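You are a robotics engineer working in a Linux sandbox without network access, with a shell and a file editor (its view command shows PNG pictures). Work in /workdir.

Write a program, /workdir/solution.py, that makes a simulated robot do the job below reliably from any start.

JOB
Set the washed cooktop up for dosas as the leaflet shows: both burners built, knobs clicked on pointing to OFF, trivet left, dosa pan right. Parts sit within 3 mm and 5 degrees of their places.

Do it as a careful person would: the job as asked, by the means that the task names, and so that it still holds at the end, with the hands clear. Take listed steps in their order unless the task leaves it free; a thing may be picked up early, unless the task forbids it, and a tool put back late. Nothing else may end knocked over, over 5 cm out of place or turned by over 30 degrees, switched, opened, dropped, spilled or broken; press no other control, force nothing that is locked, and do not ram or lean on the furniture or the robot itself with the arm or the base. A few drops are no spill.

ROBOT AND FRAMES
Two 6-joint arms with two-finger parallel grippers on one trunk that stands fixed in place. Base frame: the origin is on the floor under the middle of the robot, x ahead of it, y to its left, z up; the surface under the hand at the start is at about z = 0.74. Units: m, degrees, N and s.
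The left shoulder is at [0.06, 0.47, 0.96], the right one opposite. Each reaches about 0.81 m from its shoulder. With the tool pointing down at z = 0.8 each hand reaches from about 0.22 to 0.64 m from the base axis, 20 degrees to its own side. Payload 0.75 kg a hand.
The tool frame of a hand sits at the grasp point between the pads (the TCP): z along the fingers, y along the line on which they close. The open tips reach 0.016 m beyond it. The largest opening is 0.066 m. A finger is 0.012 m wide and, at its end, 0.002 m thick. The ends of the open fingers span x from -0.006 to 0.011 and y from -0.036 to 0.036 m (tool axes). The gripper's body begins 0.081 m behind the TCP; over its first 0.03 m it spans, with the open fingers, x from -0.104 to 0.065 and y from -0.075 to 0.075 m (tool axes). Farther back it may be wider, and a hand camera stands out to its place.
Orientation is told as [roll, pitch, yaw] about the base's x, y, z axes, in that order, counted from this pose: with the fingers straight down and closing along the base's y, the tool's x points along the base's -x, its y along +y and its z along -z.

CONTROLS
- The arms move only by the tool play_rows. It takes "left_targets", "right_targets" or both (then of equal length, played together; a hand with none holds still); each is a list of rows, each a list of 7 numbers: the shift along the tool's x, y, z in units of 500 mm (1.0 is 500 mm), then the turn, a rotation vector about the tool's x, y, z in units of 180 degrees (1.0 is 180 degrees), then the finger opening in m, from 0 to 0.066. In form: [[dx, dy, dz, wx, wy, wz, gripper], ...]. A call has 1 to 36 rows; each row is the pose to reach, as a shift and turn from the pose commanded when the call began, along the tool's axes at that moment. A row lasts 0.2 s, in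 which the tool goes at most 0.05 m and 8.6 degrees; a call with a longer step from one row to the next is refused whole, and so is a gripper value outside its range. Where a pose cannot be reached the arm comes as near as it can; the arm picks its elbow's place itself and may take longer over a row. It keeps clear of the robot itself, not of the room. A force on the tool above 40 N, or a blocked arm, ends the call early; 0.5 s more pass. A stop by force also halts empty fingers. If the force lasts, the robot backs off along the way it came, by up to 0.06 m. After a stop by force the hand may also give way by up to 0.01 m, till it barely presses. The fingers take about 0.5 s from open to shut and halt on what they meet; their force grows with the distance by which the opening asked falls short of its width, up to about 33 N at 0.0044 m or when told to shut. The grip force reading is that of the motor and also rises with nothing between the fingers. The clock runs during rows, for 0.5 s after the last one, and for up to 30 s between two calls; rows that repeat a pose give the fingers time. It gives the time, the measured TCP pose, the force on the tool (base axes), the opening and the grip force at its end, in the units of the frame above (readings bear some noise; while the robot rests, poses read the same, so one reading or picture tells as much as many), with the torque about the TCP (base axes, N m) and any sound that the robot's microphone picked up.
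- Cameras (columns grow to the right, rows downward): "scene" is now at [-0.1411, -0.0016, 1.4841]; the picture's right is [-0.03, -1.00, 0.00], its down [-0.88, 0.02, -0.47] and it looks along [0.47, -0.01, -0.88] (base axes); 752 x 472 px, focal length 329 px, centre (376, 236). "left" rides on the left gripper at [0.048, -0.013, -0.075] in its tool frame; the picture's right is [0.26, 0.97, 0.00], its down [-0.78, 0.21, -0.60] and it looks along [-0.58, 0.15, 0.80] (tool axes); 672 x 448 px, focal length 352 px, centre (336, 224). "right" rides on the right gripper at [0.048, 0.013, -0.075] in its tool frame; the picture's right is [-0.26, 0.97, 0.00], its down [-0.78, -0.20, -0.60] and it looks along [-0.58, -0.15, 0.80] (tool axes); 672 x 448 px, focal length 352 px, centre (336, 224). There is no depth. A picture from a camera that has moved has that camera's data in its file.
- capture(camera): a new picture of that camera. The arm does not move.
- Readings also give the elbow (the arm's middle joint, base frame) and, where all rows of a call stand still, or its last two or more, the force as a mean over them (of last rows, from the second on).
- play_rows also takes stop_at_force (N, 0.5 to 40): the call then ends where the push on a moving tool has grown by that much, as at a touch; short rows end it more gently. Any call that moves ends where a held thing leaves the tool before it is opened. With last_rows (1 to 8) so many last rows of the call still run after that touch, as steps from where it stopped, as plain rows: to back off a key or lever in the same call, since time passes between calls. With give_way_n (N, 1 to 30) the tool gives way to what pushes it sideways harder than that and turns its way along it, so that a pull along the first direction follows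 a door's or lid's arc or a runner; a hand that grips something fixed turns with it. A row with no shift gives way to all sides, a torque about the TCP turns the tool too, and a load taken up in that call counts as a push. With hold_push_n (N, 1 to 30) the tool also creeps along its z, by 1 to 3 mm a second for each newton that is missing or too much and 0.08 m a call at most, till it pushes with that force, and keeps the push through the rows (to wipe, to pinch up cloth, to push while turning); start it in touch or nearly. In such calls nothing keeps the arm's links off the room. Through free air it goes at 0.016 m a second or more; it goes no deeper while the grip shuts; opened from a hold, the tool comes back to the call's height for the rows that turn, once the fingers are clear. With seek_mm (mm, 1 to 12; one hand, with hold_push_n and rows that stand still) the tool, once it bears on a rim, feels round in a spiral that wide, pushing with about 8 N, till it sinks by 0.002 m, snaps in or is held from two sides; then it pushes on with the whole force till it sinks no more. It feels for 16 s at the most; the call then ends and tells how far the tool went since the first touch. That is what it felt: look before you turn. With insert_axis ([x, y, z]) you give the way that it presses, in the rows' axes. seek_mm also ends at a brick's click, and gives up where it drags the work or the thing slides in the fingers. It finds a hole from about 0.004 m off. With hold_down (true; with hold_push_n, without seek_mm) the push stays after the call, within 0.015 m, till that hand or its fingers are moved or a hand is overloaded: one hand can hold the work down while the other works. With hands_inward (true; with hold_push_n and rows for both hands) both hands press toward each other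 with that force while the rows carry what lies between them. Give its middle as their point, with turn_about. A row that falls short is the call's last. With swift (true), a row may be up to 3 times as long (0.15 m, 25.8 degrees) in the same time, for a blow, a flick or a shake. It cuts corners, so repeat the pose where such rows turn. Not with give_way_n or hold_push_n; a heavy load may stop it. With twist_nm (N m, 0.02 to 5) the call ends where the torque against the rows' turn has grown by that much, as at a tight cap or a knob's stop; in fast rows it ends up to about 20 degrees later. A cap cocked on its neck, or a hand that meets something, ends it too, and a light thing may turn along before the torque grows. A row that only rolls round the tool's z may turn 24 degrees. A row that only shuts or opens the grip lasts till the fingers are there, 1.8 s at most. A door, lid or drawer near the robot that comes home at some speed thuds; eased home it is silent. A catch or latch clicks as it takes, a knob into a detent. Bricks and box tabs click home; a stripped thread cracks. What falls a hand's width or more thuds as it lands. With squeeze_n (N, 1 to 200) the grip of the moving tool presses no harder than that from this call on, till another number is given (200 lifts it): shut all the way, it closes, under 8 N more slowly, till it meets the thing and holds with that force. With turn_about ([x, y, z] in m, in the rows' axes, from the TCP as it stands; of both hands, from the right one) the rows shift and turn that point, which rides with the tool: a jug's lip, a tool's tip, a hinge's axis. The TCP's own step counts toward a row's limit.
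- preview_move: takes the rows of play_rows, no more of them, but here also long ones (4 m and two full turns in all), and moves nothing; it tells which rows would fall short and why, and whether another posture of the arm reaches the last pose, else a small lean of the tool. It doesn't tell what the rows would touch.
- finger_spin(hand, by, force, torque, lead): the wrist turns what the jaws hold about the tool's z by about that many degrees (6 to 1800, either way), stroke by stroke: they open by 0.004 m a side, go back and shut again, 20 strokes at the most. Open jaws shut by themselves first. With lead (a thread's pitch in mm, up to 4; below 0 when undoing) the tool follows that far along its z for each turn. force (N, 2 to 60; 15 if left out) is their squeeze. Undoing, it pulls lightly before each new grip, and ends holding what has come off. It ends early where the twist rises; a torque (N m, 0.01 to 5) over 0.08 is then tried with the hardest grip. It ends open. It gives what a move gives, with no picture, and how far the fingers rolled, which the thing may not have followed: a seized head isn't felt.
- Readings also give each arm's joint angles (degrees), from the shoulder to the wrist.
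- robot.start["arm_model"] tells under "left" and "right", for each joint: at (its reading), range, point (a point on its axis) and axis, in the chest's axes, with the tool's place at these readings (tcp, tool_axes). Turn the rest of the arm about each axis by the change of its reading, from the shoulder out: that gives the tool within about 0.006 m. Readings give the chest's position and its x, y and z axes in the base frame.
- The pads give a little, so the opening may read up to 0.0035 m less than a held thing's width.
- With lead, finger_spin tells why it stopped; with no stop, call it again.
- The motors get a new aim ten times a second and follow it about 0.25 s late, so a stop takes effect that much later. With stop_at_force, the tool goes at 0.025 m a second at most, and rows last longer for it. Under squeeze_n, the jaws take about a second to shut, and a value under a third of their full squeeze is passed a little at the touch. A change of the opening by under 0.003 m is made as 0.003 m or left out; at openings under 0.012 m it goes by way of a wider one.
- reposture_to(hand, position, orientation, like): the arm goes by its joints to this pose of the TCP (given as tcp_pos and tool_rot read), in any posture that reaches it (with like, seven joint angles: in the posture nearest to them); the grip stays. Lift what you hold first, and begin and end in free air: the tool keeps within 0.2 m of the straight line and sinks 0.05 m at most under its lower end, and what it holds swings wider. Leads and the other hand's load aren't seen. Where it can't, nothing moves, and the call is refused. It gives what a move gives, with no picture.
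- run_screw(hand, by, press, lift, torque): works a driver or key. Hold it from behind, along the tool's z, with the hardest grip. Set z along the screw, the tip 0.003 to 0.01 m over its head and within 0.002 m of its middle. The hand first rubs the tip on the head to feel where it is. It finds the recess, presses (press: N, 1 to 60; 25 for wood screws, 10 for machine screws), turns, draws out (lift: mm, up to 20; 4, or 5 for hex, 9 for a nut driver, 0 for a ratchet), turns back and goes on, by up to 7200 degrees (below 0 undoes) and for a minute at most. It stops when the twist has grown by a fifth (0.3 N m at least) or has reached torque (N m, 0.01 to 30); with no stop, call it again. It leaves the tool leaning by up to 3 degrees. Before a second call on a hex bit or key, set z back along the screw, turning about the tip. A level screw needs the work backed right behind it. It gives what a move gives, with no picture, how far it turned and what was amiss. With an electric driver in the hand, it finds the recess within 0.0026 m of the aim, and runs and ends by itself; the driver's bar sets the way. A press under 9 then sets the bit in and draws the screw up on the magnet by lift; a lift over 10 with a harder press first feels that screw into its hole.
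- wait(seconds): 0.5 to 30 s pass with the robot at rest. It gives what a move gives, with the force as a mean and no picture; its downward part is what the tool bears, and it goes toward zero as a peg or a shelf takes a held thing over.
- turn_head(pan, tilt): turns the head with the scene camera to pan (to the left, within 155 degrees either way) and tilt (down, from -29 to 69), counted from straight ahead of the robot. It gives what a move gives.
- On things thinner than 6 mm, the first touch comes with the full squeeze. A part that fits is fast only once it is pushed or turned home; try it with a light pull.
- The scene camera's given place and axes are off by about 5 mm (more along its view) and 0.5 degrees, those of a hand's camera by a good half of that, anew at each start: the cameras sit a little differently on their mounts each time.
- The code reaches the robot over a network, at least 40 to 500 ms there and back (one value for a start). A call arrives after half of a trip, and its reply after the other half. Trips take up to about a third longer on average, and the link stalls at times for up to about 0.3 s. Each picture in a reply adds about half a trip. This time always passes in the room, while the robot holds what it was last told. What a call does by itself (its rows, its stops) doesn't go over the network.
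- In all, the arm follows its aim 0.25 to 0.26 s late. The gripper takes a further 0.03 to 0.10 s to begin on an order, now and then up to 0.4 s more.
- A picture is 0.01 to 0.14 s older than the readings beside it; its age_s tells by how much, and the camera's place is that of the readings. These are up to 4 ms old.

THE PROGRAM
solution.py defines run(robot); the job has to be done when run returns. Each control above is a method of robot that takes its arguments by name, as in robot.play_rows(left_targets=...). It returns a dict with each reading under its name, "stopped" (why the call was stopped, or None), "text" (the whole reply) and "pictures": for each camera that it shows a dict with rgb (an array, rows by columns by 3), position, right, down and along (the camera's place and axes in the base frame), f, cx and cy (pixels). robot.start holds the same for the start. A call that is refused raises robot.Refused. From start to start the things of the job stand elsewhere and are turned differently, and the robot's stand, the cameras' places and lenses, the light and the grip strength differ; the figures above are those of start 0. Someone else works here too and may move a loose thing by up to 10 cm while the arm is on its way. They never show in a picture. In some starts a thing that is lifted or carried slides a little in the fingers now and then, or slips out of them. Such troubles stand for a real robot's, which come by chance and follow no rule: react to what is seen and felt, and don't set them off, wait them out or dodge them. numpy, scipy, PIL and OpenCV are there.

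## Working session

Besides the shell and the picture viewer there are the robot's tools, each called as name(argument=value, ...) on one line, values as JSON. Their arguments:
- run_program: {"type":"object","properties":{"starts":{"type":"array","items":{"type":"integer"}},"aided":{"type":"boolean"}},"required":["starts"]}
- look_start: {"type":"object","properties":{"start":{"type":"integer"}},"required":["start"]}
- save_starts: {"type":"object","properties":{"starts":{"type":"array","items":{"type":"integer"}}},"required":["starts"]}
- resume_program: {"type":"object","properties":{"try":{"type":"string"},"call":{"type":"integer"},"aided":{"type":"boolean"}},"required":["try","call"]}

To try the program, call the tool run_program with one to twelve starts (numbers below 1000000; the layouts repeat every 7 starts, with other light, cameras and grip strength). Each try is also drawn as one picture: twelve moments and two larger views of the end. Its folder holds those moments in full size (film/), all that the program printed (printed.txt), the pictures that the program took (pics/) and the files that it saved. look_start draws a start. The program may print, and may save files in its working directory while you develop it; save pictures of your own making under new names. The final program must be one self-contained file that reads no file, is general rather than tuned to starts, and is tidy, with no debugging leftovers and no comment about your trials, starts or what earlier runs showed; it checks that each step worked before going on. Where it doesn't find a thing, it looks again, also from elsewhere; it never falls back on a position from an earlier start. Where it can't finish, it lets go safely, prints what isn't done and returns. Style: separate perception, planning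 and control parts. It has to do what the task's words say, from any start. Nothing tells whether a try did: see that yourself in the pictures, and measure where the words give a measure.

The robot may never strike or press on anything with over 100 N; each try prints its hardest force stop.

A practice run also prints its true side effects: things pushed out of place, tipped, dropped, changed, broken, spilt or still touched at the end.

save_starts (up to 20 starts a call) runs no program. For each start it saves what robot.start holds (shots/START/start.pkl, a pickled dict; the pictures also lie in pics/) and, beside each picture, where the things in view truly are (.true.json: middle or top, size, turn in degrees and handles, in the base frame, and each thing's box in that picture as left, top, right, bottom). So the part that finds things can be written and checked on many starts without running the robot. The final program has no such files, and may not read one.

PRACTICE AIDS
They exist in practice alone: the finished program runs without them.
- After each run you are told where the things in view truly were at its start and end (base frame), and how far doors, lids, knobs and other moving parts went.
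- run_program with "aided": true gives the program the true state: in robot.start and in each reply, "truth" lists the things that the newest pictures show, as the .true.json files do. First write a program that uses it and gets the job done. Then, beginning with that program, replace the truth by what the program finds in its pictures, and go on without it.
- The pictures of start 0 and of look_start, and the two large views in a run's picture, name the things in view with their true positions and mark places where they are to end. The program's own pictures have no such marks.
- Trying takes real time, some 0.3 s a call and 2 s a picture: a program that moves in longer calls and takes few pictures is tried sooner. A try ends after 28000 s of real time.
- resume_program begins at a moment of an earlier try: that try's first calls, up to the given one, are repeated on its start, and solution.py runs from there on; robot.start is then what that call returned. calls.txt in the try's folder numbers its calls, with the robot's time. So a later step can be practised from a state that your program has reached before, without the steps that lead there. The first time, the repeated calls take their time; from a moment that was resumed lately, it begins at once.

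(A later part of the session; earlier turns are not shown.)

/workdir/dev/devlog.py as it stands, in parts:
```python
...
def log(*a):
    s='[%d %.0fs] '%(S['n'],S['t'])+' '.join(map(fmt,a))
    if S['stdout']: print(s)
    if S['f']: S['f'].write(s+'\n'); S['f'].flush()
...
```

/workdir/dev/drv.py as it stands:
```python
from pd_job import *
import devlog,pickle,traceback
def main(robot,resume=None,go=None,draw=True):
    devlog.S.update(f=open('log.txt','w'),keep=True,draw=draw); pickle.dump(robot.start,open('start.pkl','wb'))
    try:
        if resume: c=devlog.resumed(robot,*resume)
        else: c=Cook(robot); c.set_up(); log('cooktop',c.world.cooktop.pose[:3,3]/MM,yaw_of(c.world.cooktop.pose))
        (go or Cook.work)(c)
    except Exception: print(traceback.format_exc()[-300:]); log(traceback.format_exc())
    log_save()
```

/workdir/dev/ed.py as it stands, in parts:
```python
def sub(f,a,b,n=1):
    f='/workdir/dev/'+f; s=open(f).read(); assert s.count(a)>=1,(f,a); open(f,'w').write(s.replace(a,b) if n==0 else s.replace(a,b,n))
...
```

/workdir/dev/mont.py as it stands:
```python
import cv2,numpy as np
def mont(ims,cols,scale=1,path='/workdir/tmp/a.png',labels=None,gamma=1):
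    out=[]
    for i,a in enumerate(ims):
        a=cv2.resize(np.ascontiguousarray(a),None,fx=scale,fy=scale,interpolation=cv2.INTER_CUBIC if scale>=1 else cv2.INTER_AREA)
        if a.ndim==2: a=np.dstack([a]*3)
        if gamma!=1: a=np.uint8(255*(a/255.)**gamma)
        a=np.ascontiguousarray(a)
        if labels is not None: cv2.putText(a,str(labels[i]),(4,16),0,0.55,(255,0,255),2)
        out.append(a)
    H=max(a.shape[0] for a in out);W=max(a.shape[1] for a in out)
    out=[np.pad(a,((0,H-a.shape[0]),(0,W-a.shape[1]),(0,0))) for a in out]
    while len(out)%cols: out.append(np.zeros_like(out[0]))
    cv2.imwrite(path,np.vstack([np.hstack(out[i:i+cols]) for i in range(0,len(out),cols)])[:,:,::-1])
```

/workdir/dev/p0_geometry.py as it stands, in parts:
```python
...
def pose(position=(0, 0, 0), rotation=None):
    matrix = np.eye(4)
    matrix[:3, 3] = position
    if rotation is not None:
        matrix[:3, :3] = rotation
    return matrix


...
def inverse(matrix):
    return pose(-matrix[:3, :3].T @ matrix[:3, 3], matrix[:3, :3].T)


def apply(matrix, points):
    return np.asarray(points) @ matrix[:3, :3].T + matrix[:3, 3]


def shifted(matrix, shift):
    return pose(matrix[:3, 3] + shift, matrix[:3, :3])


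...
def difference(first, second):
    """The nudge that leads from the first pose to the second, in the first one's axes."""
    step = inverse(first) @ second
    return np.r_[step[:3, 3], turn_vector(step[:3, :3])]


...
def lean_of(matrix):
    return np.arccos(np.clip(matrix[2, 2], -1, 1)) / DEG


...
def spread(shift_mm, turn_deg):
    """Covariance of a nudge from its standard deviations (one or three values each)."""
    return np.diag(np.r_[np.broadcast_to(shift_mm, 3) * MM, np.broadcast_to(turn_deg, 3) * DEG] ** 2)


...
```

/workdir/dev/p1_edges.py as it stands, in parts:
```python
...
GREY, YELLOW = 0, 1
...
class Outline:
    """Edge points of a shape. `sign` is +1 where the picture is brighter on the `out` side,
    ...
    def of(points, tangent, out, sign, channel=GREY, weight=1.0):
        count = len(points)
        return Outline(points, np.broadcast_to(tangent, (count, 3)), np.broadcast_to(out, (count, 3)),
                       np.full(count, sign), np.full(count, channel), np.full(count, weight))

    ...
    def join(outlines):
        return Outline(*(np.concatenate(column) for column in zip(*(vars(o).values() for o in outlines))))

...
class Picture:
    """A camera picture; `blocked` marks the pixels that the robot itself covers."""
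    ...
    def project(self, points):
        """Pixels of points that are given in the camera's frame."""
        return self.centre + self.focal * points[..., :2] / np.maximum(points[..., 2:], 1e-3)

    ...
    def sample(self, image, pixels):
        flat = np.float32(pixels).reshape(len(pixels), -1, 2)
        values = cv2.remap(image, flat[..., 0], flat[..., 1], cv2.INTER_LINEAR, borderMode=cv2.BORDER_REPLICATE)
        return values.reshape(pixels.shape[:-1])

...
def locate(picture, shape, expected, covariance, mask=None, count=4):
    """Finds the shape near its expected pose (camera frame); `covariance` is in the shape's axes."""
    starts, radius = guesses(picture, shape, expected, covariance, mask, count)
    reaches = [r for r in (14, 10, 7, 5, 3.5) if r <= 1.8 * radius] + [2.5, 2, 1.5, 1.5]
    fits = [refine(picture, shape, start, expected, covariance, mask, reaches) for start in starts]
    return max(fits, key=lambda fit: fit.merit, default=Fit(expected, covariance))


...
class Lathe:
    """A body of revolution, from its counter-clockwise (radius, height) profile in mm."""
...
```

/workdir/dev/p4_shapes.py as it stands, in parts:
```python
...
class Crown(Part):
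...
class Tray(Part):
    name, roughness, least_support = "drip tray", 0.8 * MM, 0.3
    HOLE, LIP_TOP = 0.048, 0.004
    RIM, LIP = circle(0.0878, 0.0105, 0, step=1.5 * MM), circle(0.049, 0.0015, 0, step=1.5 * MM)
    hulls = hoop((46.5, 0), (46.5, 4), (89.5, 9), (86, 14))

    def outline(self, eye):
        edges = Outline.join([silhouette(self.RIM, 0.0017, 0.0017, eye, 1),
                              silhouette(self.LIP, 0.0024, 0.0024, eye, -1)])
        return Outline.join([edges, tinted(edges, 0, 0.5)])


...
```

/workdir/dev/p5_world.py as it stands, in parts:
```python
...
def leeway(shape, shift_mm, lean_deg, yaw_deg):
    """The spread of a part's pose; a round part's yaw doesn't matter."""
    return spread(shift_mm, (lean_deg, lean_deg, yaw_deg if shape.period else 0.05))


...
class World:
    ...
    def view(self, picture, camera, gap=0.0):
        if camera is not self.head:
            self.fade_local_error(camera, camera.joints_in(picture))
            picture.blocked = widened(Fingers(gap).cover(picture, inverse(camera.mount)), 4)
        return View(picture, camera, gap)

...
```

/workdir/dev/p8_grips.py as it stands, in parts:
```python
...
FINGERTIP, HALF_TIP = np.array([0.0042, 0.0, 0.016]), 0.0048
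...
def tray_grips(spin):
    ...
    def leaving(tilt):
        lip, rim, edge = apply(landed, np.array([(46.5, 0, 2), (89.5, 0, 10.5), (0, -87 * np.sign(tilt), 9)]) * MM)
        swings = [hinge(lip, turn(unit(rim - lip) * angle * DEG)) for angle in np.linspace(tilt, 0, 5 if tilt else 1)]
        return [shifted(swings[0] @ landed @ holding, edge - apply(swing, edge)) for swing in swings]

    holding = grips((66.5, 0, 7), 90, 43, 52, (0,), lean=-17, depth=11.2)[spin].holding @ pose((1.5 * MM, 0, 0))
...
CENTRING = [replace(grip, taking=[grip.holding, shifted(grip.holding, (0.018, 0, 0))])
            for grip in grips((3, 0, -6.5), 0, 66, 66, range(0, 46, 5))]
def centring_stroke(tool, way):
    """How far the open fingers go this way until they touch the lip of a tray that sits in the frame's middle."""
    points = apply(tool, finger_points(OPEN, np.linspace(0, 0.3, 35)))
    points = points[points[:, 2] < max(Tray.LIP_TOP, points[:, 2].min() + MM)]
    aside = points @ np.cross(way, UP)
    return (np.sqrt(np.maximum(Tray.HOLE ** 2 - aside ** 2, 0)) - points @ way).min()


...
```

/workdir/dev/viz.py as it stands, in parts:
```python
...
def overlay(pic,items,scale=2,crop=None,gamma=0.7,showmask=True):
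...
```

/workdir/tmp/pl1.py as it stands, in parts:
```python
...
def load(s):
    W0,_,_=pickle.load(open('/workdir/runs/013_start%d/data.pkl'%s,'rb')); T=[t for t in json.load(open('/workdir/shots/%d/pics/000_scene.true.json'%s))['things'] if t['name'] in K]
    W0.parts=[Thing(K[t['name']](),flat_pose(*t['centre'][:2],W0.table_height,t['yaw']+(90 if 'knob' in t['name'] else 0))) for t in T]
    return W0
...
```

```bash
cd /workdir/dev; cat e6.py; cat lq lg; cat ed.py; cat sh.py; cat shp.py; cat viz.py
```

```text
from drv import *
def go(c):
    W=c.world; place=c.places[7]; part=c.choose(place); seat=place.seat
    m=plan_move(W,part,W.cooktop.pose@seat,[]); arm=c.arm_of(m.hand); c.take(arm,part,m.grip)
    def stance(h,off=(0,0)): return shifted(W.cooktop.pose@seat,np.r_[off,h]*MM)@inverse(part.pose)
    def at(): return (inverse(W.cooktop.pose@seat)@arm.tool@part.pose)[:3,3]/MM
    c.travel(arm,stance(42),carried=part,pace=CARRY); c.look(arm,part); arm.glide(stance(15),SLOW); c.look(arm,part)
    for off in [(0,0),(1.5,0),(-1.5,0),(0,1.5),(0,-1.5),(2.5,0),(-2.5,0),(0,2.5),(0,-2.5),(0,0)]:
        arm.load=0; arm.glide(stance(15,off),CREEP); arm.settle(stance(15,off),part.pose[:3,3],0.5*MM); a=at()
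        arm.glide(stance(8,off),CREEP,free=False); b=at(); arm.load=-5; arm.glide(stance(7,off),CREEP,free=False)
        c.snap(arm); log('PECK',off,a,b,at(),c.link.readings[arm.name+'_contact_force']); log_truth(c,part,'peck')
        arm.load=0; arm.glide(shifted(arm.tool,(15-at()[2])*MM*UP),CREEP,free=False)
    off=(-2,2.5)
    arm.glide(stance(15,off),CREEP); arm.settle(stance(15,off),part.pose[:3,3],0.5*MM); arm.glide(stance(8,off),CREEP,free=False); b=at()
    r=c.link.call('play_rows',**{arm.name+'_targets':[arm.row(arm.aim)]*2},hold_push_n=25,seek_mm=5,insert_axis=(-arm.aim[2,:3]).tolist())
    log('SEEK',b,at(),r['text'].replace('\n',' | ')[:900]); c.snap(arm); log_truth(c,part,'seek')
#!/bin/bash
# lq RUN : brief
grep -h "=====\|MISFIT\|SETBACK\|MISSING\|STOP\|TRUTH left\|press\|Error\|CHECKP\|  >\|GIVE\|REPORT" /workdir/runs/$1*/log.txt | sed 's/ z \[[^]]*\]//; s/|.*//; s/drip //; s/burner //; s/ goal.*//' | awk '/TRUTH left/{sub(/.*TRUTH left [A-Za-z]* /,""); printf " T %s",$0; next} /CHECKP/{printf " #%s",$NF; next} {printf "\n%s",$0} END{print ""}' | cut -c1-${3:-170} | tail -${2:-100}
#!/bin/bash
# lg RUN [tail-count] [grep -v extra]
grep -v "short\|  fit \|settle\|sighting\|found \|mount\|^ \|Traceback" /workdir/runs/$1*/log.txt | tail -${2:-40} | cut -c1-${3:-200}
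def sub(f,a,b,n=1):
    f='/workdir/dev/'+f; s=open(f).read(); assert s.count(a)>=1,(f,a); open(f,'w').write(s.replace(a,b) if n==0 else s.replace(a,b,n))
def cut(f,a,b,new=''):
    f='/workdir/dev/'+f; s=open(f).read(); i=s.index(a); j=s.index(b,i) if b else len(s); open(f,'w').write(s[:i]+new+s[j:])
import sys,glob,cv2; sys.path.insert(0,'/workdir/dev')
from mont import mont
d=sys.argv[1]; cols=int(sys.argv[2]); sc=float(sys.argv[3]); F=[f for p in sys.argv[4:] for f in sorted(glob.glob(glob.glob('/workdir/runs/'+d+'*')[0]+'/'+p))]
mont([cv2.imread(f)[:,:,::-1] for f in F],cols,sc,labels=[f.split('/')[-1][:30] for f in F])
import sys,glob,pickle,numpy as np; sys.path.insert(0,'/workdir/dev')
from mont import mont
L=pickle.load(open(glob.glob('/workdir/runs/'+sys.argv[1]+'*')[0]+'/log.pkl','rb')); N=[int(a) for a in sys.argv[4:]]
mont([np.uint8(list(L[n-1][2]['pictures'].values())[0]['rgb']) for n in N],int(sys.argv[2]),float(sys.argv[3]),labels=N,gamma=.7)
from p1_edges import *
from mont import mont
def overlay(pic,items,scale=2,crop=None,gamma=0.7,showmask=True):
    "items: (shape,pose,mask)"
    a=np.uint8(255*(pic.rgb/255.)**gamma); a=cv2.resize(a,None,fx=scale,fy=scale,interpolation=cv2.INTER_CUBIC); allp=[]
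    for shape,P,mask in items:
        m=pic.blocked if mask is None else mask
        if showmask:
            for c in cv2.findContours(m,cv2.RETR_LIST,cv2.CHAIN_APPROX_NONE)[0]: cv2.polylines(a,[np.int32((c+.5)*scale)],True,(0,120,255),1)
        t=Trace(pic,shape.outline(inverse(P)[:3,3]),P,mask)
        if len(t.pixels)==0: continue
        off,cl=nearest_edges(pic,t,1.5); allp.append(t.pixels)
        for p,o,c in zip(t.pixels,off,cl):
            q=(p+.5)*scale-.5; cv2.circle(a,(int(round(q[0]*8)),int(round(q[1]*8))),6,(0,255,0) if abs(o)<1 and c>.3 else (255,0,0),-1,shift=3)
    if crop and allp:
        p=np.vstack(allp); c=(p.min(0)+p.max(0))/2; x0=int(np.clip(c[0]-crop[0]/2,0,pic.width-crop[0])*scale); y0=int(np.clip(c[1]-crop[1]/2,0,pic.height-crop[1])*scale)
        a=a[y0:y0+int(crop[1]*scale),x0:x0+int(crop[0]*scale)]
    return a
def bundle(obs,make,par,free,iters=6,reach=(4,3,2.5,2,1.5,1.5),verbose=True):
    "obs: dicts pic,pose,expected,cov,mask,(arg). make(par,obs)->shape with a point count independent of par. Refines par and poses."
    par=dict(par)
    for it,rc in enumerate(reach):
        Hs=np.eye(len(free))*1e4; gs=np.zeros(len(free)); sup=[]
        for o in obs:
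            sh=make(par,o); f=refine(o['pic'],sh,o['pose'],o['expected'],o['cov'],o.get('mask'),[rc,rc]); o['pose']=f.pose; o['fit']=f; sup.append(f.support)
            eye=inverse(f.pose)[:3,3]; t=Trace(o['pic'],sh.outline(eye),f.pose,o.get('mask'))
            if len(t.pixels)<8: continue
            off,cl=nearest_edges(o['pic'],t,rc); w=t.weight*cl/(1+(off/(0.5*rc))**2)**2/0.75**2; J=[]
            from scipy.spatial import cKDTree
            for k in free:
                q=dict(par); q[k]+=1e-4; t2=make(q,o).outline(eye); d,i=cKDTree(t2.points).query(t.outline.points)
                p2=o['pic'].project(apply(f.pose,t2.points[i])); J.append(np.where(d<3e-3,((p2-t.pixels)*t.normal).sum(1)/1e-4,0))
            J=np.array(J).T; A=t.across; S=np.linalg.inv(o['cov']); Hp=(A.T*w)@A+S; B=(J.T*w)@A; gp=(A.T*w)@off-S@difference(o['expected'],f.pose)
            Hs+=(J.T*w)@J-B@np.linalg.solve(Hp,B.T); gs+=(J.T*w)@off-B@np.linalg.solve(Hp,gp)
        d=np.linalg.solve(Hs,gs); sd=np.sqrt(np.diag(np.linalg.inv(Hs)))
        for k,x in zip(free,d): par[k]+=np.clip(x,-.002,.002)
        if verbose and it==len(reach)-1: print('sup %.2f'%np.mean(sup),' '.join(f'{k}={par[k]*1000:.2f}({s*1000:.2f})' for k,s in zip(free,sd)))
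    return par
```

```bash
cd /workdir; ls runs/042_start1 runs/042_start2 runs/043*; dev/lq 042_start1 | cut -c1-200 | tail -70
```

```text
runs/042_start1:
calls.txt
film
film.png
fits
log.pkl
log.txt
pics
printed.txt
solution.py
start.pkl
state_033.pkl
state_053.pkl
state_074.pkl
state_162.pkl
state_206.pkl
state_230.pkl
state_272.pkl
state_297.pkl

runs/042_start2:
calls.txt
film
film.png
fits
log.pkl
log.txt
pics
printed.txt
solution.py
start.pkl
state_031.pkl
state_054.pkl
state_074.pkl

runs/043_start1:
calls.txt
film
film.png
fits
log.pkl
log.txt
pics
printed.txt
solution.py
start.pkl
 #33
[33 102s] ===== left cup left  tilt 25 25 w 57.4 cost 2.11
[53 153s] MISFIT left cup [ 0.12 -0.66  0.14] lean 0.105 yaw 0 T [585.  84. 800.] yaw -114 tilt 0  #53
[53 153s] ===== right cup right  tilt 10 10 w 57.4 cost 0.883
[74 208s] MISFIT right cup [-0.56 -0.54  0.08] lean 0.134 yaw 0 T [ 585. -185.  800.] yaw -75 tilt 0  #74
[74 208s] ===== left tray left  tilt 5 32.2 w 43 cost 6.36
[98 268s] MISFIT left tray [ 2.93 -3.    0.19] lean 0.156 yaw 0 T [588.  82. 830.] yaw -67 tilt 0 
[98 268s] ===== left tray left adjust tilt 30 30 w 66 cost 2.07
[112 304s] MISFIT left tray [ 1.71 -2.33  0.2 ] lean 0.261 yaw 0 T [587.  82. 830.] yaw -67 tilt 0 
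[112 304s] ===== left tray left adjust tilt 30 30 w 66 cost 2.08
[127 342s] MISFIT left tray [ 1.68 -2.31  0.21] lean 0.154 yaw 0 T [587.  82. 830.] yaw -67 tilt 0 
[127 342s] ===== left tray left adjust tilt 30 30 w 66 cost 2.08
[144 385s] MISFIT left tray [ 1.44 -2.11  0.27] lean 0.303 yaw 0 T [586.  82. 830.] yaw -67 tilt 0 
[144 385s] ===== left tray left adjust tilt 30 30 w 66 cost 2.08
[162 429s] MISFIT left tray [ 1.41 -2.13  0.23] lean 0.316 yaw 0 T [586.  82. 830.] yaw -67 tilt 0  #162
[162 429s] ===== right tray right  tilt 0 22.8 w 43 cost 1.43
[188 496s] MISFIT right tray [0.3  2.46 0.21] lean 0.144 yaw 0 T [ 585. -183.  830.] yaw 61 tilt 0 
[188 496s] ===== right tray right adjust tilt 15 15 w 66 cost 0.784
[206 546s] MISFIT right tray [-1.38  0.77  0.14] lean 0.135 yaw 0 T [ 583. -184.  830.] yaw 60 tilt 0  #206
[206 546s] ===== left crown left  tilt 20 20 w 56.8 cost 4.49
[230 606s] MISFIT left crown [-0.24 -0.12 -0.53] lean 0.28 yaw 0 T [584.  85. 838.] yaw 11 tilt 0  #230
[230 606s] ===== right crown right  tilt 20 20 w 56.8 cost 1.61
[250 652s] MISFIT right crown [ 2.12 -0.42  0.65] lean 0.249 yaw 0 T [ 585. -186.  838.] yaw -106 tilt 0 
[250 652s] ===== right crown right  tilt 15 15 w 56.8 cost 1.01
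[272 703s] MISFIT right crown [-0.19  0.26 -0.21] lean 0.575 yaw 0 T [ 584. -185.  838.] yaw -106 tilt 0  #272
[272 703s] ===== left knob left  tilt 0 0 w 12 cost 2.1
[290 742s] press 16 [-0.19  0.19 -0.27] [1.5, -3.7, 16.5] 
[291 744s]   > heard: snap
[292 745s] press 23 [-0.28  0.48 -1.15] [2.4, -3.1, 21.8] snap
[297 756s] MISFIT left knob [-0.51 -0.34  0.89] lean 0.613 yaw -0.439 T [419.  85. 853.] yaw -1 tilt 0  #297
[297 756s] ===== right knob right  tilt 20 20 w 42 cost 7.62
[312 792s] SETBACK in put the knob doesn't go down 40.8
[319 806s] SETBACK in put the knob doesn't go down 40.8
[327 820s] SETBACK in put the knob doesn't go down 40.8
[329 824s] SETBACK the knob doesn't go onto its place
[330 827s] MISSING knob [ 421.01 -176.21  846.5 ]
[334 838s] ===== right knob right  tilt 0 0 w 12 cost 0.653
[336 846s] MISSING knob [ 424.55 -171.48  835.66]
[336 846s] SETBACK the knob is not where it was
[338 851s] ===== right knob right  tilt 0 0 w 12 cost 0.653
[340 859s] MISSING knob [ 424.67 -171.52  836.04]
[340 859s] SETBACK the knob is not where it was
[342 865s] ===== right knob right  tilt 0 0 w 12 cost 0.653
[344 873s] MISSING knob [ 424.59 -171.77  835.84]
[344 873s] SETBACK the knob is not where it was
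[346 879s] ===== right knob right  tilt 0 0 w 12 cost 0.653
[348 886s] MISSING knob [ 424.5  -171.57  836.17]
[348 886s] SETBACK the knob is not where it was
[350 892s] ===== right knob right  tilt 0 0 w 12 cost 0.653
[352 900s] MISSING knob [ 424.49 -171.81  835.76]
[352 900s] SETBACK the knob is not where it was
[354 906s] ===== right knob right  tilt 0 0 w 12 cost 0.653
[356 914s] MISSING knob [ 424.48 -171.74  835.92]
[356 914s] SETBACK the knob is not where it was
[358 920s] ===== right knob right  tilt 0 0 w 12 cost 0.653
[360 928s] MISSING knob [ 424.58 -171.77  835.98]
[360 928s] SETBACK the knob is not where it was
[362 934s] ===== right knob right  tilt 0 0 w 12 cost 0.653
[364 942s] MISSING knob [ 424.57 -171.76  835.97]
[364 942s] SETBACK the knob is not where it was
[366 947s] ===== right knob right  tilt 0 0 w 12 cost 0.653
[368 955s] MISSING knob [ 420.88 -174.76  834.66]
[368 955s] SETBACK the knob is not where it was
```

```bash
cd /workdir/dev; python3 - <<'E'
from ed import *
sub('p8_grips.py','''        return [shifted(swings[0] @ landed @ holding, edge - apply(swing, edge)) for swing in swings]
''','''        creep = np.array([0, 0.14 * MM * tilt, 0])
        return [shifted(swings[0] @ landed @ holding, edge - apply(swing, edge) - creep) for swing in swings]
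''')
sub('p4_shapes.py','HOLE, LIP_TOP = 0.048, 0.004','HOLE, LIP_TOP = 0.048, 0.0015')
E
cat > /tmp/t1.py <<'E'
import sys; sys.path.insert(0,'/workdir/dev')
from drv import *
import pickle
g=[g for g in CENTRING]
for i in (6,12):
    print('tilt',180-lean_of(g[i].holding))
    for dz in (-1,0,1,3):
        t=shifted(g[i].holding,dz*MM*UP); tip=apply(t,FINGERTIP)
        print(' tip z cooktop',tip[2]/MM-10.9,'back',(centring_stroke(t,-np.eye(3)[0])-tip[0])/MM,'fwd',(centring_stroke(t,np.eye(3)[0])+tip[0])/MM)
E
python3 /tmp/t1.py; grep -n "fit.*crown" ../runs/042_start1/log.txt | cut -c1-190 | tail -22
```

```text
tilt 15.0
 tip z cooktop -17.157668583507903 back 17.557461034975464 fwd 24.015194590248832
 tip z cooktop -16.157668583507903 back 19.187416696117324 fwd 24.662649201671364
 tip z cooktop -15.1576685835079 back 20.248516097476546 fwd 25.29375388860863
 tip z cooktop -13.157668583507903 back 22.315021135905482 fwd 26.51026431614491
tilt 30.0
 tip z cooktop -16.0 back 13.17796812229968 fwd 26.87050665263226
 tip z cooktop -15.000000000000002 back 15.202251813350532 fwd 27.211811741612202
 tip z cooktop -14.000000000000002 back 17.17420646432299 fwd 27.53840171216784
 tip z cooktop -12.0 back 20.35847622849976 fwd 28.150198020134905
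502:[253 664s]   fit right burner crown  OK sup 0.515 len 249 sur 2.83 [-1.69 -0.03 -0.96 -0.09 -0.1   0.01] sd [0.1  0.1  0.36 0.4  0.41 0.18]
504:[255 667s]   fit right burner crown  OK sup 0.497 len 302 sur 1.45 [-0.5   0.16 -0.14  0.12 -0.23  0.  ] sd [0.07 0.06 0.16 0.28 0.29 0.18]
511:[259 675s]   fit right burner crown held OK sup 0.597 len 271 sur 1.79 [ 2.32  0.62  1.38  0.79 -0.29  0.06] sd [0.03 0.04 0.07 0.3  0.26 3.88]
517:[261 678s]   fit right burner crown held OK sup 0.568 len 270 sur 0.531 [-0.    0.14 -0.1   0.14  0.77 -0.01] sd [0.03 0.04 0.07 0.32 0.31 3.99]
521:[263 680s]   fit right burner crown held OK sup 0.566 len 270 sur 3.99 [-0.3  -0.08  1.56 -0.1   0.02  0.01] sd [0.02 0.03 0.07 0.29 0.23 4.  ]
533:[272 703s]   fit right burner crown  OK sup 0.518 len 290 sur 1.09 [-0.16  0.21 -0.34 -0.41 -0.46  0.  ] sd [0.08 0.09 0.29 0.42 0.44 0.15]
574:[297 756s]   fit left burner crown  OK sup 0.644 len 209 sur 2.12 [ 0.29  0.54 -0.76  0.48 -0.2   0.02] sd [0.14 0.28 0.31 0.24 0.32 0.09]
599:[309 785s]   fit right burner crown  OK sup 0.765 len 86 sur 0.293 [-0.04 -0.03 -0.12  0.03  0.01 -0.01] sd [0.3  0.35 0.16 0.23 0.29 0.1 ]
604:[311 788s]   fit right burner crown  OK sup 0.734 len 87 sur 0.343 [0.03 0.01 0.01 0.07 0.02 0.  ] sd [0.28 0.33 0.15 0.21 0.25 0.09]
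614:[316 798s]   fit right burner crown  OK sup 0.775 len 86 sur 0.563 [-0.06 -0.02 -0.18  0.03  0.   -0.01] sd [0.27 0.33 0.15 0.19 0.23 0.09]
619:[318 801s]   fit right burner crown  OK sup 0.618 len 51 sur 0.512 [-0.26 -0.16  0.01 -0.01  0.01 -0.04] sd [0.42 0.39 0.2  0.2  0.24 0.11]
629:[323 811s]   fit right burner crown  OK sup 0.85 len 143 sur 2.38 [-0.33 -0.26 -0.86  0.2   0.47 -0.01] sd [0.37 0.14 0.17 0.26 0.19 0.1 ]
634:[325 814s]   fit right burner crown  OK sup 0.658 len 59 sur 0.171 [-0.05 -0.04 -0.03  0.01 -0.01 -0.01] sd [0.36 0.36 0.18 0.18 0.22 0.1 ]
649:[334 838s]   fit right burner crown  OK sup 0.552 len 171 sur 0.307 [-0.06  0.02 -0.09  0.02  0.02  0.  ] sd [0.21 0.15 0.37 0.27 0.21 0.1 ]
663:[338 851s]   fit right burner crown  OK sup 0.541 len 141 sur 0.619 [ 0.13 -0.16  0.01 -0.03 -0.02 -0.  ] sd [0.22 0.15 0.36 0.26 0.2  0.1 ]
677:[342 865s]   fit right burner crown  OK sup 0.538 len 141 sur 0.163 [-0.02 -0.04 -0.02 -0.02  0.   -0.  ] sd [0.21 0.16 0.36 0.26 0.2  0.1 ]
691:[346 879s]   fit right burner crown  OK sup 0.55 len 136 sur 0.231 [ 0.    0.05 -0.04 -0.02 -0.    0.01] sd [0.21 0.16 0.36 0.25 0.19 0.1 ]
705:[350 892s]   fit right burner crown  OK sup 0.559 len 148 sur 0.542 [-0.1  -0.08 -0.11 -0.02  0.02 -0.01] sd [0.2  0.15 0.35 0.25 0.19 0.1 ]
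719:[354 906s]   fit right burner crown  OK sup 0.542 len 131 sur 0.132 [-0.   -0.01 -0.04 -0.02  0.01  0.  ] sd [0.21 0.17 0.35 0.24 0.19 0.1 ]
733:[358 920s]   fit right burner crown  OK sup 0.559 len 143 sur 0.149 [-0.    0.02 -0.04 -0.01  0.01  0.  ] sd [0.2  0.16 0.35 0.24 0.18 0.1 ]
747:[362 934s]   fit right burner crown  OK sup 0.567 len 132 sur 0.18 [ 0.01 -0.05 -0.02 -0.02  0.01 -0.  ] sd [0.21 0.16 0.35 0.24 0.18 0.1 ]
761:[366 947s]   fit right burner crown  OK sup 0.544 len 149 sur 0.196 [-0.02 -0.03 -0.05 -0.02  0.01 -0.  ] sd [0.2  0.16 0.35 0.23 0.18 0.1 ]
```

```bash
cd /workdir/dev; cat > /tmp/t1.py <<'E'
import sys; sys.path.insert(0,'/workdir/dev')
from drv import *
for lt in (0.004,0.0015):
  Tray.LIP_TOP=lt
  for i in (6,7,12,13):
    g=CENTRING[i]; s=''
    for dz in (-3,-1,0,1,3):
        t=shifted(g.holding,dz*MM*UP); tip=apply(t,FINGERTIP)
        s+=' | z %.1f b %.1f f %.1f'%(tip[2]/MM-10.9,(centring_stroke(t,-np.eye(3)[0])-tip[0])/MM,(centring_stroke(t,np.eye(3)[0])+tip[0])/MM)
    print(lt,i,round(180-lean_of(g.holding)),s)
E
python3 /tmp/t1.py; grep "stroke\|ahead\|=====.*adjust" ../runs/042_start1/log.txt | cut -c1-150 | sed 's/z \[[^]]*\]//; s/|.*//' | head -64
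```

```text
0.004 6 15  | z -19.2 b 11.7 f 20.9 | z -17.2 b 14.7 f 22.3 | z -16.2 b 15.9 f 23.0 | z -15.2 b 17.0 f 23.7 | z -13.2 b 19.7 f 25.0
0.004 7 15  | z -19.2 b 8.9 f 22.4 | z -17.2 b 12.3 f 23.5 | z -16.2 b 13.6 f 24.1 | z -15.2 b 14.9 f 24.6 | z -13.2 b 18.0 f 25.6
0.004 12 30  | z -18.0 b 6.0 f 25.3 | z -16.0 b 8.9 f 26.1 | z -15.0 b 10.4 f 26.3 | z -14.0 b 12.5 f 26.7 | z -12.0 b 15.9 f 27.4
0.004 13 30  | z -18.0 b 3.8 f 26.1 | z -16.0 b 3.8 f 26.8 | z -15.0 b 6.2 f 27.0 | z -14.0 b 8.6 f 27.3 | z -12.0 b 13.1 f 27.7
0.0015 6 15  | z -19.2 b 15.3 f 22.7 | z -17.2 b 17.6 f 24.0 | z -16.2 b 19.2 f 24.7 | z -15.2 b 20.2 f 25.3 | z -13.2 b 22.3 f 26.5
0.0015 7 15  | z -19.2 b 12.9 f 23.8 | z -17.2 b 16.1 f 24.9 | z -16.2 b 17.4 f 25.4 | z -15.2 b 18.6 f 25.9 | z -13.2 b 21.5 f 26.8
0.0015 12 30  | z -18.0 b 9.7 f 26.3 | z -16.0 b 13.2 f 26.9 | z -15.0 b 15.2 f 27.2 | z -14.0 b 17.2 f 27.5 | z -12.0 b 20.4 f 28.2
0.0015 13 30  | z -18.0 b 5.4 f 26.9 | z -16.0 b 10.1 f 27.4 | z -15.0 b 12.4 f 27.6 | z -14.0 b 14.6 f 27.8 | z -12.0 b 18.8 f 28.2
[98 268s] ===== left drip tray left adjust tilt 30 30 w 66 cost 2.07 goal [ -0.  135.  -10.9] 0
[102 281s] stroke -1 spare 1.46 along -8.94 aside -0.438 z -1.24
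[103 283s] stroke -1 spare -0.376 along -12.3 aside -0.422 z -0.707
[103 283s] stroke -1 spare -0.376 along -12.3 aside -0.422 z -0.707
[103 283s] stroke -1 spare -0.376 along -12.3 aside -0.422 z -0.707
[104 283s] TRUTH stroke Tray [587.  82. 830.]  yaw -67 tilt 0 
[104 283s] ahead [ 0.77 -0.64  0.  ] seat [582.08  81.89 823.73]
[105 286s] stroke 1 spare 11 along 12.4 aside -0.419 z 2.05
[106 289s] stroke 1 spare 3.09 along 20.4 aside 0.116 z 0.381
[107 291s] stroke 1 spare 0.422 along 23.3 aside 0.118 z 1.27
[107 291s] stroke 1 spare 0.422 along 23.3 aside 0.118 z 1.27
[108 291s] TRUTH stroke Tray [587.  82. 830.]  yaw -67 tilt 0 
[108 291s] ahead [ 0.77 -0.64  0.  ] seat [582.08  81.89 823.73]
[112 304s] ===== left drip tray left adjust tilt 30 30 w 66 cost 2.08 goal [ -0.  135.  -10.9] 0
[117 319s] stroke -1 spare 5 along -9.09 aside -0.0166 z 0.183
[118 321s] stroke -1 spare 0.499 along -13.7 aside -0.359 z 0.492
[118 321s] stroke -1 spare 0.499 along -13.7 aside -0.359 z 0.492
[118 321s] stroke -1 spare 0.499 along -13.7 aside -0.359 z 0.492
[119 321s] TRUTH stroke Tray [587.  82. 830.]  yaw -67 tilt 0 
[119 321s] ahead [ 0.77 -0.64  0.  ] seat [582.09  81.89 823.73]
[120 325s] stroke 1 spare 12 along 11.5 aside -0.484 z 1.68
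[121 328s] stroke 1 spare 1.33 along 22.5 aside 0.204 z 1.93
[122 329s] stroke 1 spare 0.293 along 24.3 aside 0.188 z 4.42
[122 329s] stroke 1 spare 0.293 along 24.3 aside 0.188 z 4.42
[123 329s] TRUTH stroke Tray [587.  82. 830.]  yaw -67 tilt 0 
[123 329s] ahead [ 0.77 -0.64  0.  ] seat [582.09  81.89 823.73]
[127 342s] ===== left drip tray left adjust tilt 30 30 w 66 cost 2.08 goal [  0.  135.  -10.9] 0
[132 357s] stroke -1 spare 8.82 along -7.16 aside -0.935 z 1.95
[133 360s] stroke -1 spare 5.98 along -12 aside 0.176 z 2.51
[134 362s] stroke -1 spare -2.06 along -17.2 aside 0.59 z 1.34
[134 362s] stroke -1 spare -2.06 along -17.2 aside 0.59 z 1.34
[135 362s] TRUTH stroke Tray [586.  82. 830.]  yaw -67 tilt 0 
[135 362s] ahead [ 0.77 -0.64  0.  ] seat [582.1   81.89 823.72]
[136 366s] stroke 1 spare 11.9 along 9.81 aside -1.46 z 0.73
[137 368s] stroke 1 spare 2.68 along 21.2 aside -0.0656 z 1.66
[138 370s] stroke 1 spare 1.01 along 23 aside -0.0233 z 1.94
[139 372s] stroke 1 spare -1.07 along 24.2 aside 0.398 z 0.452
[140 372s] TRUTH stroke Tray [586.  82. 830.]  yaw -67 tilt 0 
[140 372s] ahead [ 0.77 -0.64  0.  ] seat [582.1   81.89 823.72]
[144 385s] ===== left drip tray left adjust tilt 30 30 w 66 cost 2.08 goal [  0.  135.  -10.9] 0
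[150 402s] stroke -1 spare 7.21 along -8.16 aside 0.0677 z 1.08
[151 404s] stroke -1 spare 3.97 along -13.2 aside -0.735 z 2.43
[152 406s] stroke -1 spare 0.388 along -14.4 aside -0.806 z 1.33
[152 406s] stroke -1 spare 0.388 along -14.4 aside -0.806 z 1.33
[153 406s] TRUTH stroke Tray [586.  82. 830.]  yaw -67 tilt 0 
[153 406s] ahead [ 0.77 -0.64  0.  ] seat [582.11  81.88 823.73]
[154 410s] stroke 1 spare 11.4 along 12.1 aside 0.316 z 1.52
[155 412s] stroke 1 spare 2.2 along 21.4 aside 0.31 z 1.84
[156 414s] stroke 1 spare 1.53 along 22.3 aside 0.0265 z 1.32
[157 416s] stroke 1 spare -0.0668 along 23.8 aside 0.0756 z 1.33
[158 416s] TRUTH stroke Tray [586.  82. 830.]  yaw -67 tilt 0 
[158 416s] ahead [ 0.77 -0.64  0.  ] seat [582.11  81.88 823.73]
[188 496s] ===== right drip tray right adjust tilt 15 15 w 66 cost 0.784 goal [   0.  -135.   -10.9] 0
[193 514s] stroke -1 spare 3.89 along -7.58 aside 1.33 z -1.87
[194 516s] stroke -1 spare 5.28 along -11.5 aside 0.286 z 0.339
[195 518s] stroke -1 spare 2.57 along -15.2 aside 0.0818 z 1.04
[196 520s] stroke -1 spare 1.2 along -17.2 aside 0.139 z 1.18
[197 520s] TRUTH stroke Tray [ 583. -184.  830.]  yaw 60 tilt 0 
[197 520s] ahead [0.98 0.17 0.  ] seat [ 580.05 -187.85  824.  ]
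[198 524s] stroke 1 spare 9.95 along 9.81 aside 0.351 z -1.41
[199 526s] stroke 1 spare 1.83 along 18.3 aside -0.133 z -1.33
[200 528s] stroke 1 spare 0.68 along 19.5 aside 0.261 z -0.952
[200 528s] stroke 1 spare 0.68 along 19.5 aside 0.261 z -0.952
[201 528s] TRUTH stroke Tray [ 583. -184.  830.]  yaw 60 tilt 0 
```

```bash
cd /workdir/dev; cat > /tmp/t2.py <<'E'
import sys; sys.path.insert(0,'/workdir/dev')
from drv import *
import pickle
from viz import overlay
from mont import mont
L=pickle.load(open('/workdir/runs/042_start1/log.pkl','rb'))
n,c=pickle.load(open('/workdir/runs/042_start1/state_272.pkl','rb')); W=c.world
class C2(Crown):
    roughness=0.5*MM
    def outline(self,eye):
        e=self.BODY.outline(eye,-1,YELLOW); o=e[e.channel==YELLOW]
        return Outline.join([e,Outline.of(o.points,o.tangent,o.out,0,GREY,0.7)])
class C3(Crown):
    def outline(self,eye):
        e=self.BODY.outline(eye,-1,YELLOW); o=e[e.channel==YELLOW]
        return Outline.join([e,Outline.of(o.points,o.tangent,o.out,0,GREY,0.7)])
class C4(Crown):
    roughness=0.7*MM
ims=[]
for call,pl in ((230,4),(250,5),(272,5)):
    name,k,r=L[call-1]; cam=k['camera']; pic=Picture(r['pictures'][cam]); v=W.view(pic,W.hands[cam],0.066)
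    seat=W.cooktop.pose@c.places[pl].seat; exp=inverse(v.eye)@seat
    for sh in (Crown(),C2(),C3(),C4()):
        out=[]
        for d in ((0,0),(2,0),(-2,0),(0,2),(0,-2)):
            f=locate(pic,sh,exp@pose((d[0]*MM,d[1]*MM,0)),leeway(sh,(3,3,0.6),0.6,3)+spread(.5,.15),pic.blocked)
            out.append('%s %.2f'%(difference(exp,f.pose)[:3]/MM,f.support))
        print(call,type(sh).__name__,' '.join(out))
    ims.append(overlay(pic,[(Crown(),exp,None)],3,crop=(160,160),showmask=False))
mont(ims,3,1)
E
python3 /tmp/t2.py
```

```text
230 Crown [-0.26 -0.13 -0.61] 0.52 [0.61 0.21 1.44] 0.48 [-0.26 -0.13 -0.61] 0.52 [0.65 0.19 1.31] 0.47 [-0.26 -0.13 -0.59] 0.52
230 C2 [ 0.02 -0.02  1.  ] 0.49 [-0.74 -0.68  1.63] 0.48 [-0.78 -0.67  1.64] 0.48 [-0.09 -0.5   1.28] 0.50 [-0.77 -0.67  1.63] 0.48
230 C3 [ 0.02 -0.02  1.  ] 0.49 [-0.74 -0.68  1.63] 0.48 [-0.78 -0.67  1.64] 0.48 [-0.09 -0.5   1.28] 0.50 [-0.77 -0.67  1.63] 0.48
230 C4 [-0.27 -0.13 -0.61] 0.54 [0.59 0.21 1.49] 0.51 [-0.27 -0.13 -0.59] 0.54 [0.62 0.19 1.41] 0.50 [-0.26 -0.13 -0.6 ] 0.54
250 Crown [1.43 0.14 2.45] 0.57 [ 0.91 -0.24 -0.37] 0.52 [1.38 0.22 2.36] 0.56 [1.43 0.1  2.5 ] 0.57 [1.42 0.16 2.43] 0.57
250 C2 [ 1.9  -0.17  0.9 ] 0.46 [ 1.17 -0.04  1.22] 0.53 [ 1.17 -0.04  1.2 ] 0.53 [ 1.96 -0.25  0.7 ] 0.45 [ 0.97 -0.6   1.39] 0.50
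250 C3 [ 1.9  -0.17  0.9 ] 0.46 [ 1.17 -0.04  1.22] 0.53 [ 1.17 -0.04  1.2 ] 0.53 [ 1.96 -0.25  0.7 ] 0.45 [ 0.97 -0.6   1.39] 0.50
250 C4 [1.43 0.13 2.4 ] 0.59 [ 0.9  -0.24 -0.35] 0.54 [1.38 0.21 2.34] 0.59 [1.44 0.1  2.44] 0.60 [1.42 0.15 2.41] 0.59
272 Crown [-0.19  0.26 -0.26] 0.52 [-0.18  0.25 -0.25] 0.51 [-0.19  0.25 -0.26] 0.51 [-0.19  0.25 -0.25] 0.51 [-0.18  0.25 -0.27] 0.51
272 C2 [0.08 0.3  1.26] 0.52 [-0.01  0.06  1.13] 0.52 [-0.06  0.01  1.13] 0.51 [0.07 0.44 1.34] 0.52 [0.01 0.64 1.65] 0.52
272 C3 [0.08 0.3  1.26] 0.52 [-0.01  0.06  1.13] 0.52 [-0.06  0.01  1.13] 0.51 [0.07 0.44 1.34] 0.52 [0.01 0.64 1.65] 0.52
272 C4 [-0.19  0.26 -0.23] 0.53 [-0.19  0.25 -0.24] 0.53 [-0.19  0.26 -0.24] 0.53 [-0.2   0.27 -0.23] 0.53 [-0.18  0.25 -0.25] 0.53
```

```bash
cd /workdir/dev; cat >> /tmp/t2.py <<'E'
import matplotlib; matplotlib.use('Agg')
E
python3 -c "import matplotlib" 2>&1 | tail -1; cat > /tmp/t3.py <<'E'
import sys; sys.path.insert(0,'/workdir/dev')
from drv import *
import pickle
from viz import overlay
from mont import mont
L=pickle.load(open('/workdir/runs/042_start1/log.pkl','rb'))
n,c=pickle.load(open('/workdir/runs/042_start1/state_272.pkl','rb')); W=c.world
ims=[]
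for call,pl in ((230,4),(250,5),(272,5)):
    name,k,r=L[call-1]; cam=k['camera']; pic=Picture(r['pictures'][cam]); v=W.view(pic,W.hands[cam],0.066)
    seat=W.cooktop.pose@c.places[pl].seat; exp=inverse(v.eye)@seat
    g=np.linspace(-.04,.04,400); P=np.stack([*np.meshgrid(g,g),np.full((400,400),.008)],-1)
    px=pic.project(apply(exp,P)); a=np.dstack([pic.sample(np.float32(pic.rgb[...,i]),px) for i in range(3)])
    a=np.uint8(255*(a/255)**.7).copy()
    for rr in (28.4,): cv2.ellipse(a,(200,200),(int(rr*5),)*2,0,0,60,(255,0,0),1); cv2.ellipse(a,(200,200),(int(rr*5),)*2,0,180,240,(255,0,0),1)
    ims.append(a)
mont(ims,3,1)
E
python3 /tmp/t3.py
```

```text
ModuleNotFoundError: No module named 'matplotlib'
```

View /workdir/tmp/a.png

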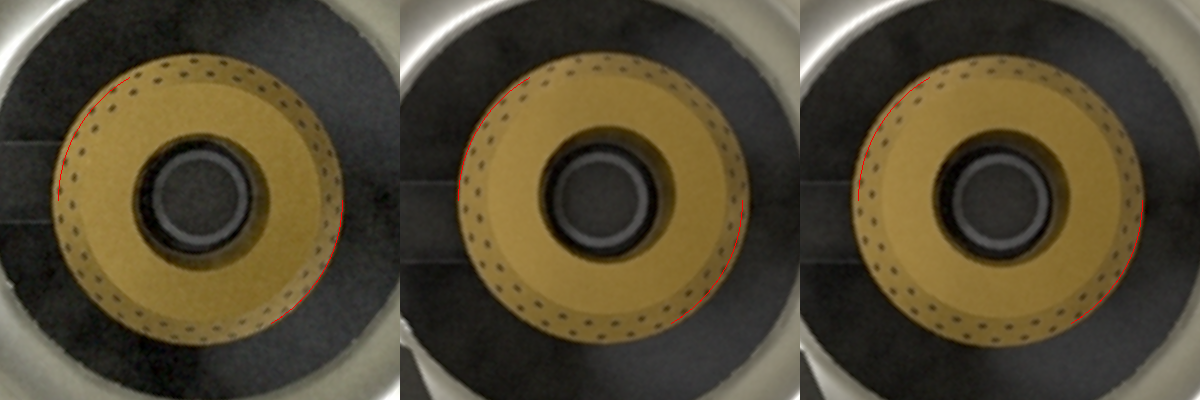

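```bash
cd /workdir/dev; cat > /tmp/t2.py <<'E'
import sys; sys.path.insert(0,'/workdir/dev')
from drv import *
import pickle
L=pickle.load(open('/workdir/runs/042_start1/log.pkl','rb'))
n,c=pickle.load(open('/workdir/runs/042_start1/state_272.pkl','rb')); W=c.world
n,c0=pickle.load(open('/workdir/runs/042_start1/state_206.pkl','rb'))
B=Lathe([(14, 0), (29, 0), (29, 8.2), (23.3, 15.8), (13.6, 15.8)], rims=range(5))
class C2(Crown):
    roughness=0.6*MM
    def outline(self,eye):
        e=B.outline(eye,-1,YELLOW,inner_weight=0.25); o=e[e.channel==YELLOW]
        return Outline.join([e,Outline.of(o.points,o.tangent,o.out,0,GREY,1.0)])
class C3(Crown):
    roughness=0.6*MM
    def outline(self,eye): return B.outline(eye,-1,YELLOW,inner_weight=0.25)
class C4(Crown):
    roughness=0.6*MM
    def outline(self,eye): return B.outline(eye,-1,YELLOW,inner_weight=0.5)
cr=[p for p in c0.world.parts if type(p.shape) is Crown]
print([ (i+1,L[i][1]['camera']) for i in range(206,250) if L[i][0]=='capture'])
jobs=[(230,c.places[4].seat),(250,c.places[5].seat),(272,c.places[5].seat),(297,c.places[4].seat),(309,c.places[5].seat)]
for i in range(206,213):
    if L[i][0]=='capture': jobs.append((i+1,inverse(c0.world.cooktop.pose)@max(cr,key=lambda p:p.pose[1,3]).pose))
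for call,seat in jobs:
    name,k,r=L[call-1]; cam=k['camera']; pic=Picture(r['pictures'][cam]); v=W.view(pic,W.hands[cam],0.066)
    seat=W.cooktop.pose@seat; exp=inverse(v.eye)@seat
    for sh in (Crown(),C2(),C3(),C4()):
        out=[]
        for d in ((0,0),(2,0),(-2,0),(0,2)):
            f=locate(pic,sh,exp@pose((d[0]*MM,d[1]*MM,0)),leeway(sh,(3,3,0.6),0.6,3)+spread(.5,.15),pic.blocked)
            out.append('%s %.2f'%(difference(exp,f.pose)[:3]/MM,f.support))
        print(call,type(sh).__name__,' '.join(out))
E
python3 /tmp/t2.py
```

```text
[(209, 'left'), (211, 'left'), (217, 'left'), (219, 'left'), (221, 'left'), (225, 'left'), (230, 'left'), (233, 'right'), (235, 'right'), (239, 'right'), (241, 'right'), (243, 'right'), (245, 'right'), (250, 'right')]
230 Crown [-0.26 -0.13 -0.61] 0.52 [0.61 0.21 1.44] 0.48 [-0.26 -0.13 -0.61] 0.52 [0.65 0.19 1.31] 0.47
230 C2 [-0.51 -0.19  0.65] 0.57 [-0.51 -0.19  0.65] 0.57 [-0.51 -0.19  0.65] 0.57 [-0.51 -0.19  0.65] 0.57
230 C3 [-1.18 -0.6   1.56] 0.61 [-1.17 -0.6   1.6 ] 0.61 [-1.18 -0.59  1.65] 0.61 [-1.18 -0.6   1.57] 0.61
230 C4 [-1.17 -0.62  1.46] 0.59 [-1.17 -0.62  1.44] 0.60 [-1.17 -0.62  1.44] 0.60 [-1.18 -0.61  1.44] 0.60
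250 Crown [1.43 0.14 2.45] 0.57 [ 0.91 -0.24 -0.37] 0.52 [1.38 0.22 2.36] 0.56 [1.43 0.1  2.5 ] 0.57
250 C2 [ 0.66 -0.16  0.85] 0.58 [ 0.65 -0.19  0.76] 0.57 [ 0.65 -0.19  0.74] 0.57 [ 1.3  -0.16  0.36] 0.56
250 C3 [ 1.6  -0.2  -0.34] 0.60 [ 1.6  -0.18 -0.35] 0.60 [ 1.6  -0.2  -0.33] 0.60 [ 1.6  -0.2  -0.33] 0.60
250 C4 [ 1.6  -0.2  -0.36] 0.57 [ 1.6  -0.19 -0.35] 0.57 [ 1.59 -0.19 -0.35] 0.57 [ 1.6  -0.19 -0.35] 0.57
272 Crown [-0.19  0.26 -0.26] 0.52 [-0.18  0.25 -0.25] 0.51 [-0.19  0.25 -0.26] 0.51 [-0.19  0.25 -0.25] 0.51
272 C2 [-0.45  0.42  1.03] 0.57 [-0.47  0.4   0.98] 0.57 [-0.47  0.4   0.98] 0.57 [-0.46  0.4   0.98] 0.57
272 C3 [ 0.47  0.42 -0.1 ] 0.60 [ 0.48  0.4  -0.1 ] 0.60 [ 0.47  0.41 -0.09] 0.59 [ 0.48  0.41 -0.09] 0.60
272 C4 [ 0.47  0.43 -0.11] 0.56 [ 0.47  0.44 -0.1 ] 0.56 [ 0.47  0.44 -0.1 ] 0.56 [ 0.47  0.44 -0.1 ] 0.56
297 Crown [-1.41 -0.6  -0.11] 0.64 [-1.35 -0.59 -0.17] 0.64 [-1.43 -0.6  -0.09] 0.64 [-1.39 -0.58 -0.13] 0.64
297 C2 [-0.98 -0.52  0.72] 0.65 [-0.94 -0.51  0.69] 0.65 [-1.01 -0.52  0.75] 0.65 [-0.98 -0.52  0.72] 0.65
297 C3 [-1.23 -0.09  0.94] 0.65 [-1.18 -0.07  0.89] 0.65 [-1.32 -0.07  1.02] 0.65 [-1.24 -0.07  0.94] 0.65
297 C4 [-1.1  -0.16  0.83] 0.66 [-1.2  -0.08  0.91] 0.66 [-1.19 -0.14  0.92] 0.66 [-1.11 -0.14  0.84] 0.66
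309 Crown [0. 0. 0.] 0.00 [ 2. -0.  0.] 0.00 [-2. -0.  0.] 0.00 [0. 2. 0.] 0.00
309 C2 [0. 0. 0.] 0.00 [ 2. -0.  0.] 0.00 [-2. -0.  0.] 0.00 [0. 2. 0.] 0.00
309 C3 [0. 0. 0.] 0.00 [ 2. -0.  0.] 0.00 [-2. -0.  0.] 0.00 [0. 2. 0.] 0.00
309 C4 [0. 0. 0.] 0.00 [ 2. -0.  0.] 0.00 [-2. -0.  0.] 0.00 [0. 2. 0.] 0.00
209 Crown [0.15 0.57 0.8 ] 0.62 [0.17 0.58 0.83] 0.62 [0.15 0.57 0.79] 0.63 [0.16 0.57 0.8 ] 0.62
209 C2 [-0.99  0.01 -1.27] 0.63 [-0.97  0.02 -1.24] 0.63 [-0.99  0.01 -1.27] 0.62 [-0.98  0.01 -1.26] 0.63
209 C3 [-1.28  0.25 -0.05] 0.57 [-1.2   0.25  0.06] 0.57 [-1.18  0.23 -0.75] 0.58 [-1.15  0.26 -0.6 ] 0.58
209 C4 [-1.35 -0.08 -1.44] 0.62 [-1.23  0.17 -0.97] 0.61 [-1.23  0.23 -0.56] 0.60 [-1.27  0.11 -1.17] 0.61
211 Crown [0.46 0.55 0.5 ] 0.61 [0.44 0.52 0.71] 0.61 [0.5  0.62 0.98] 0.63 [0.74 1.02 1.95] 0.65
211 C2 [-0.63  0.07 -0.71] 0.67 [-0.64  0.04 -0.74] 0.67 [-0.7  -0.06 -0.85] 0.67 [-0.59  0.14 -0.62] 0.67
211 C3 [-0.57  0.38  0.25] 0.69 [-0.56  0.38  0.28] 0.69 [-0.55  0.4   0.25] 0.69 [-0.57  0.38  0.27] 0.69
211 C4 [-0.68  0.32  0.14] 0.69 [-0.67  0.32  0.15] 0.69 [-0.7   0.3   0.12] 0.69 [-0.67  0.32  0.15] 0.69
```

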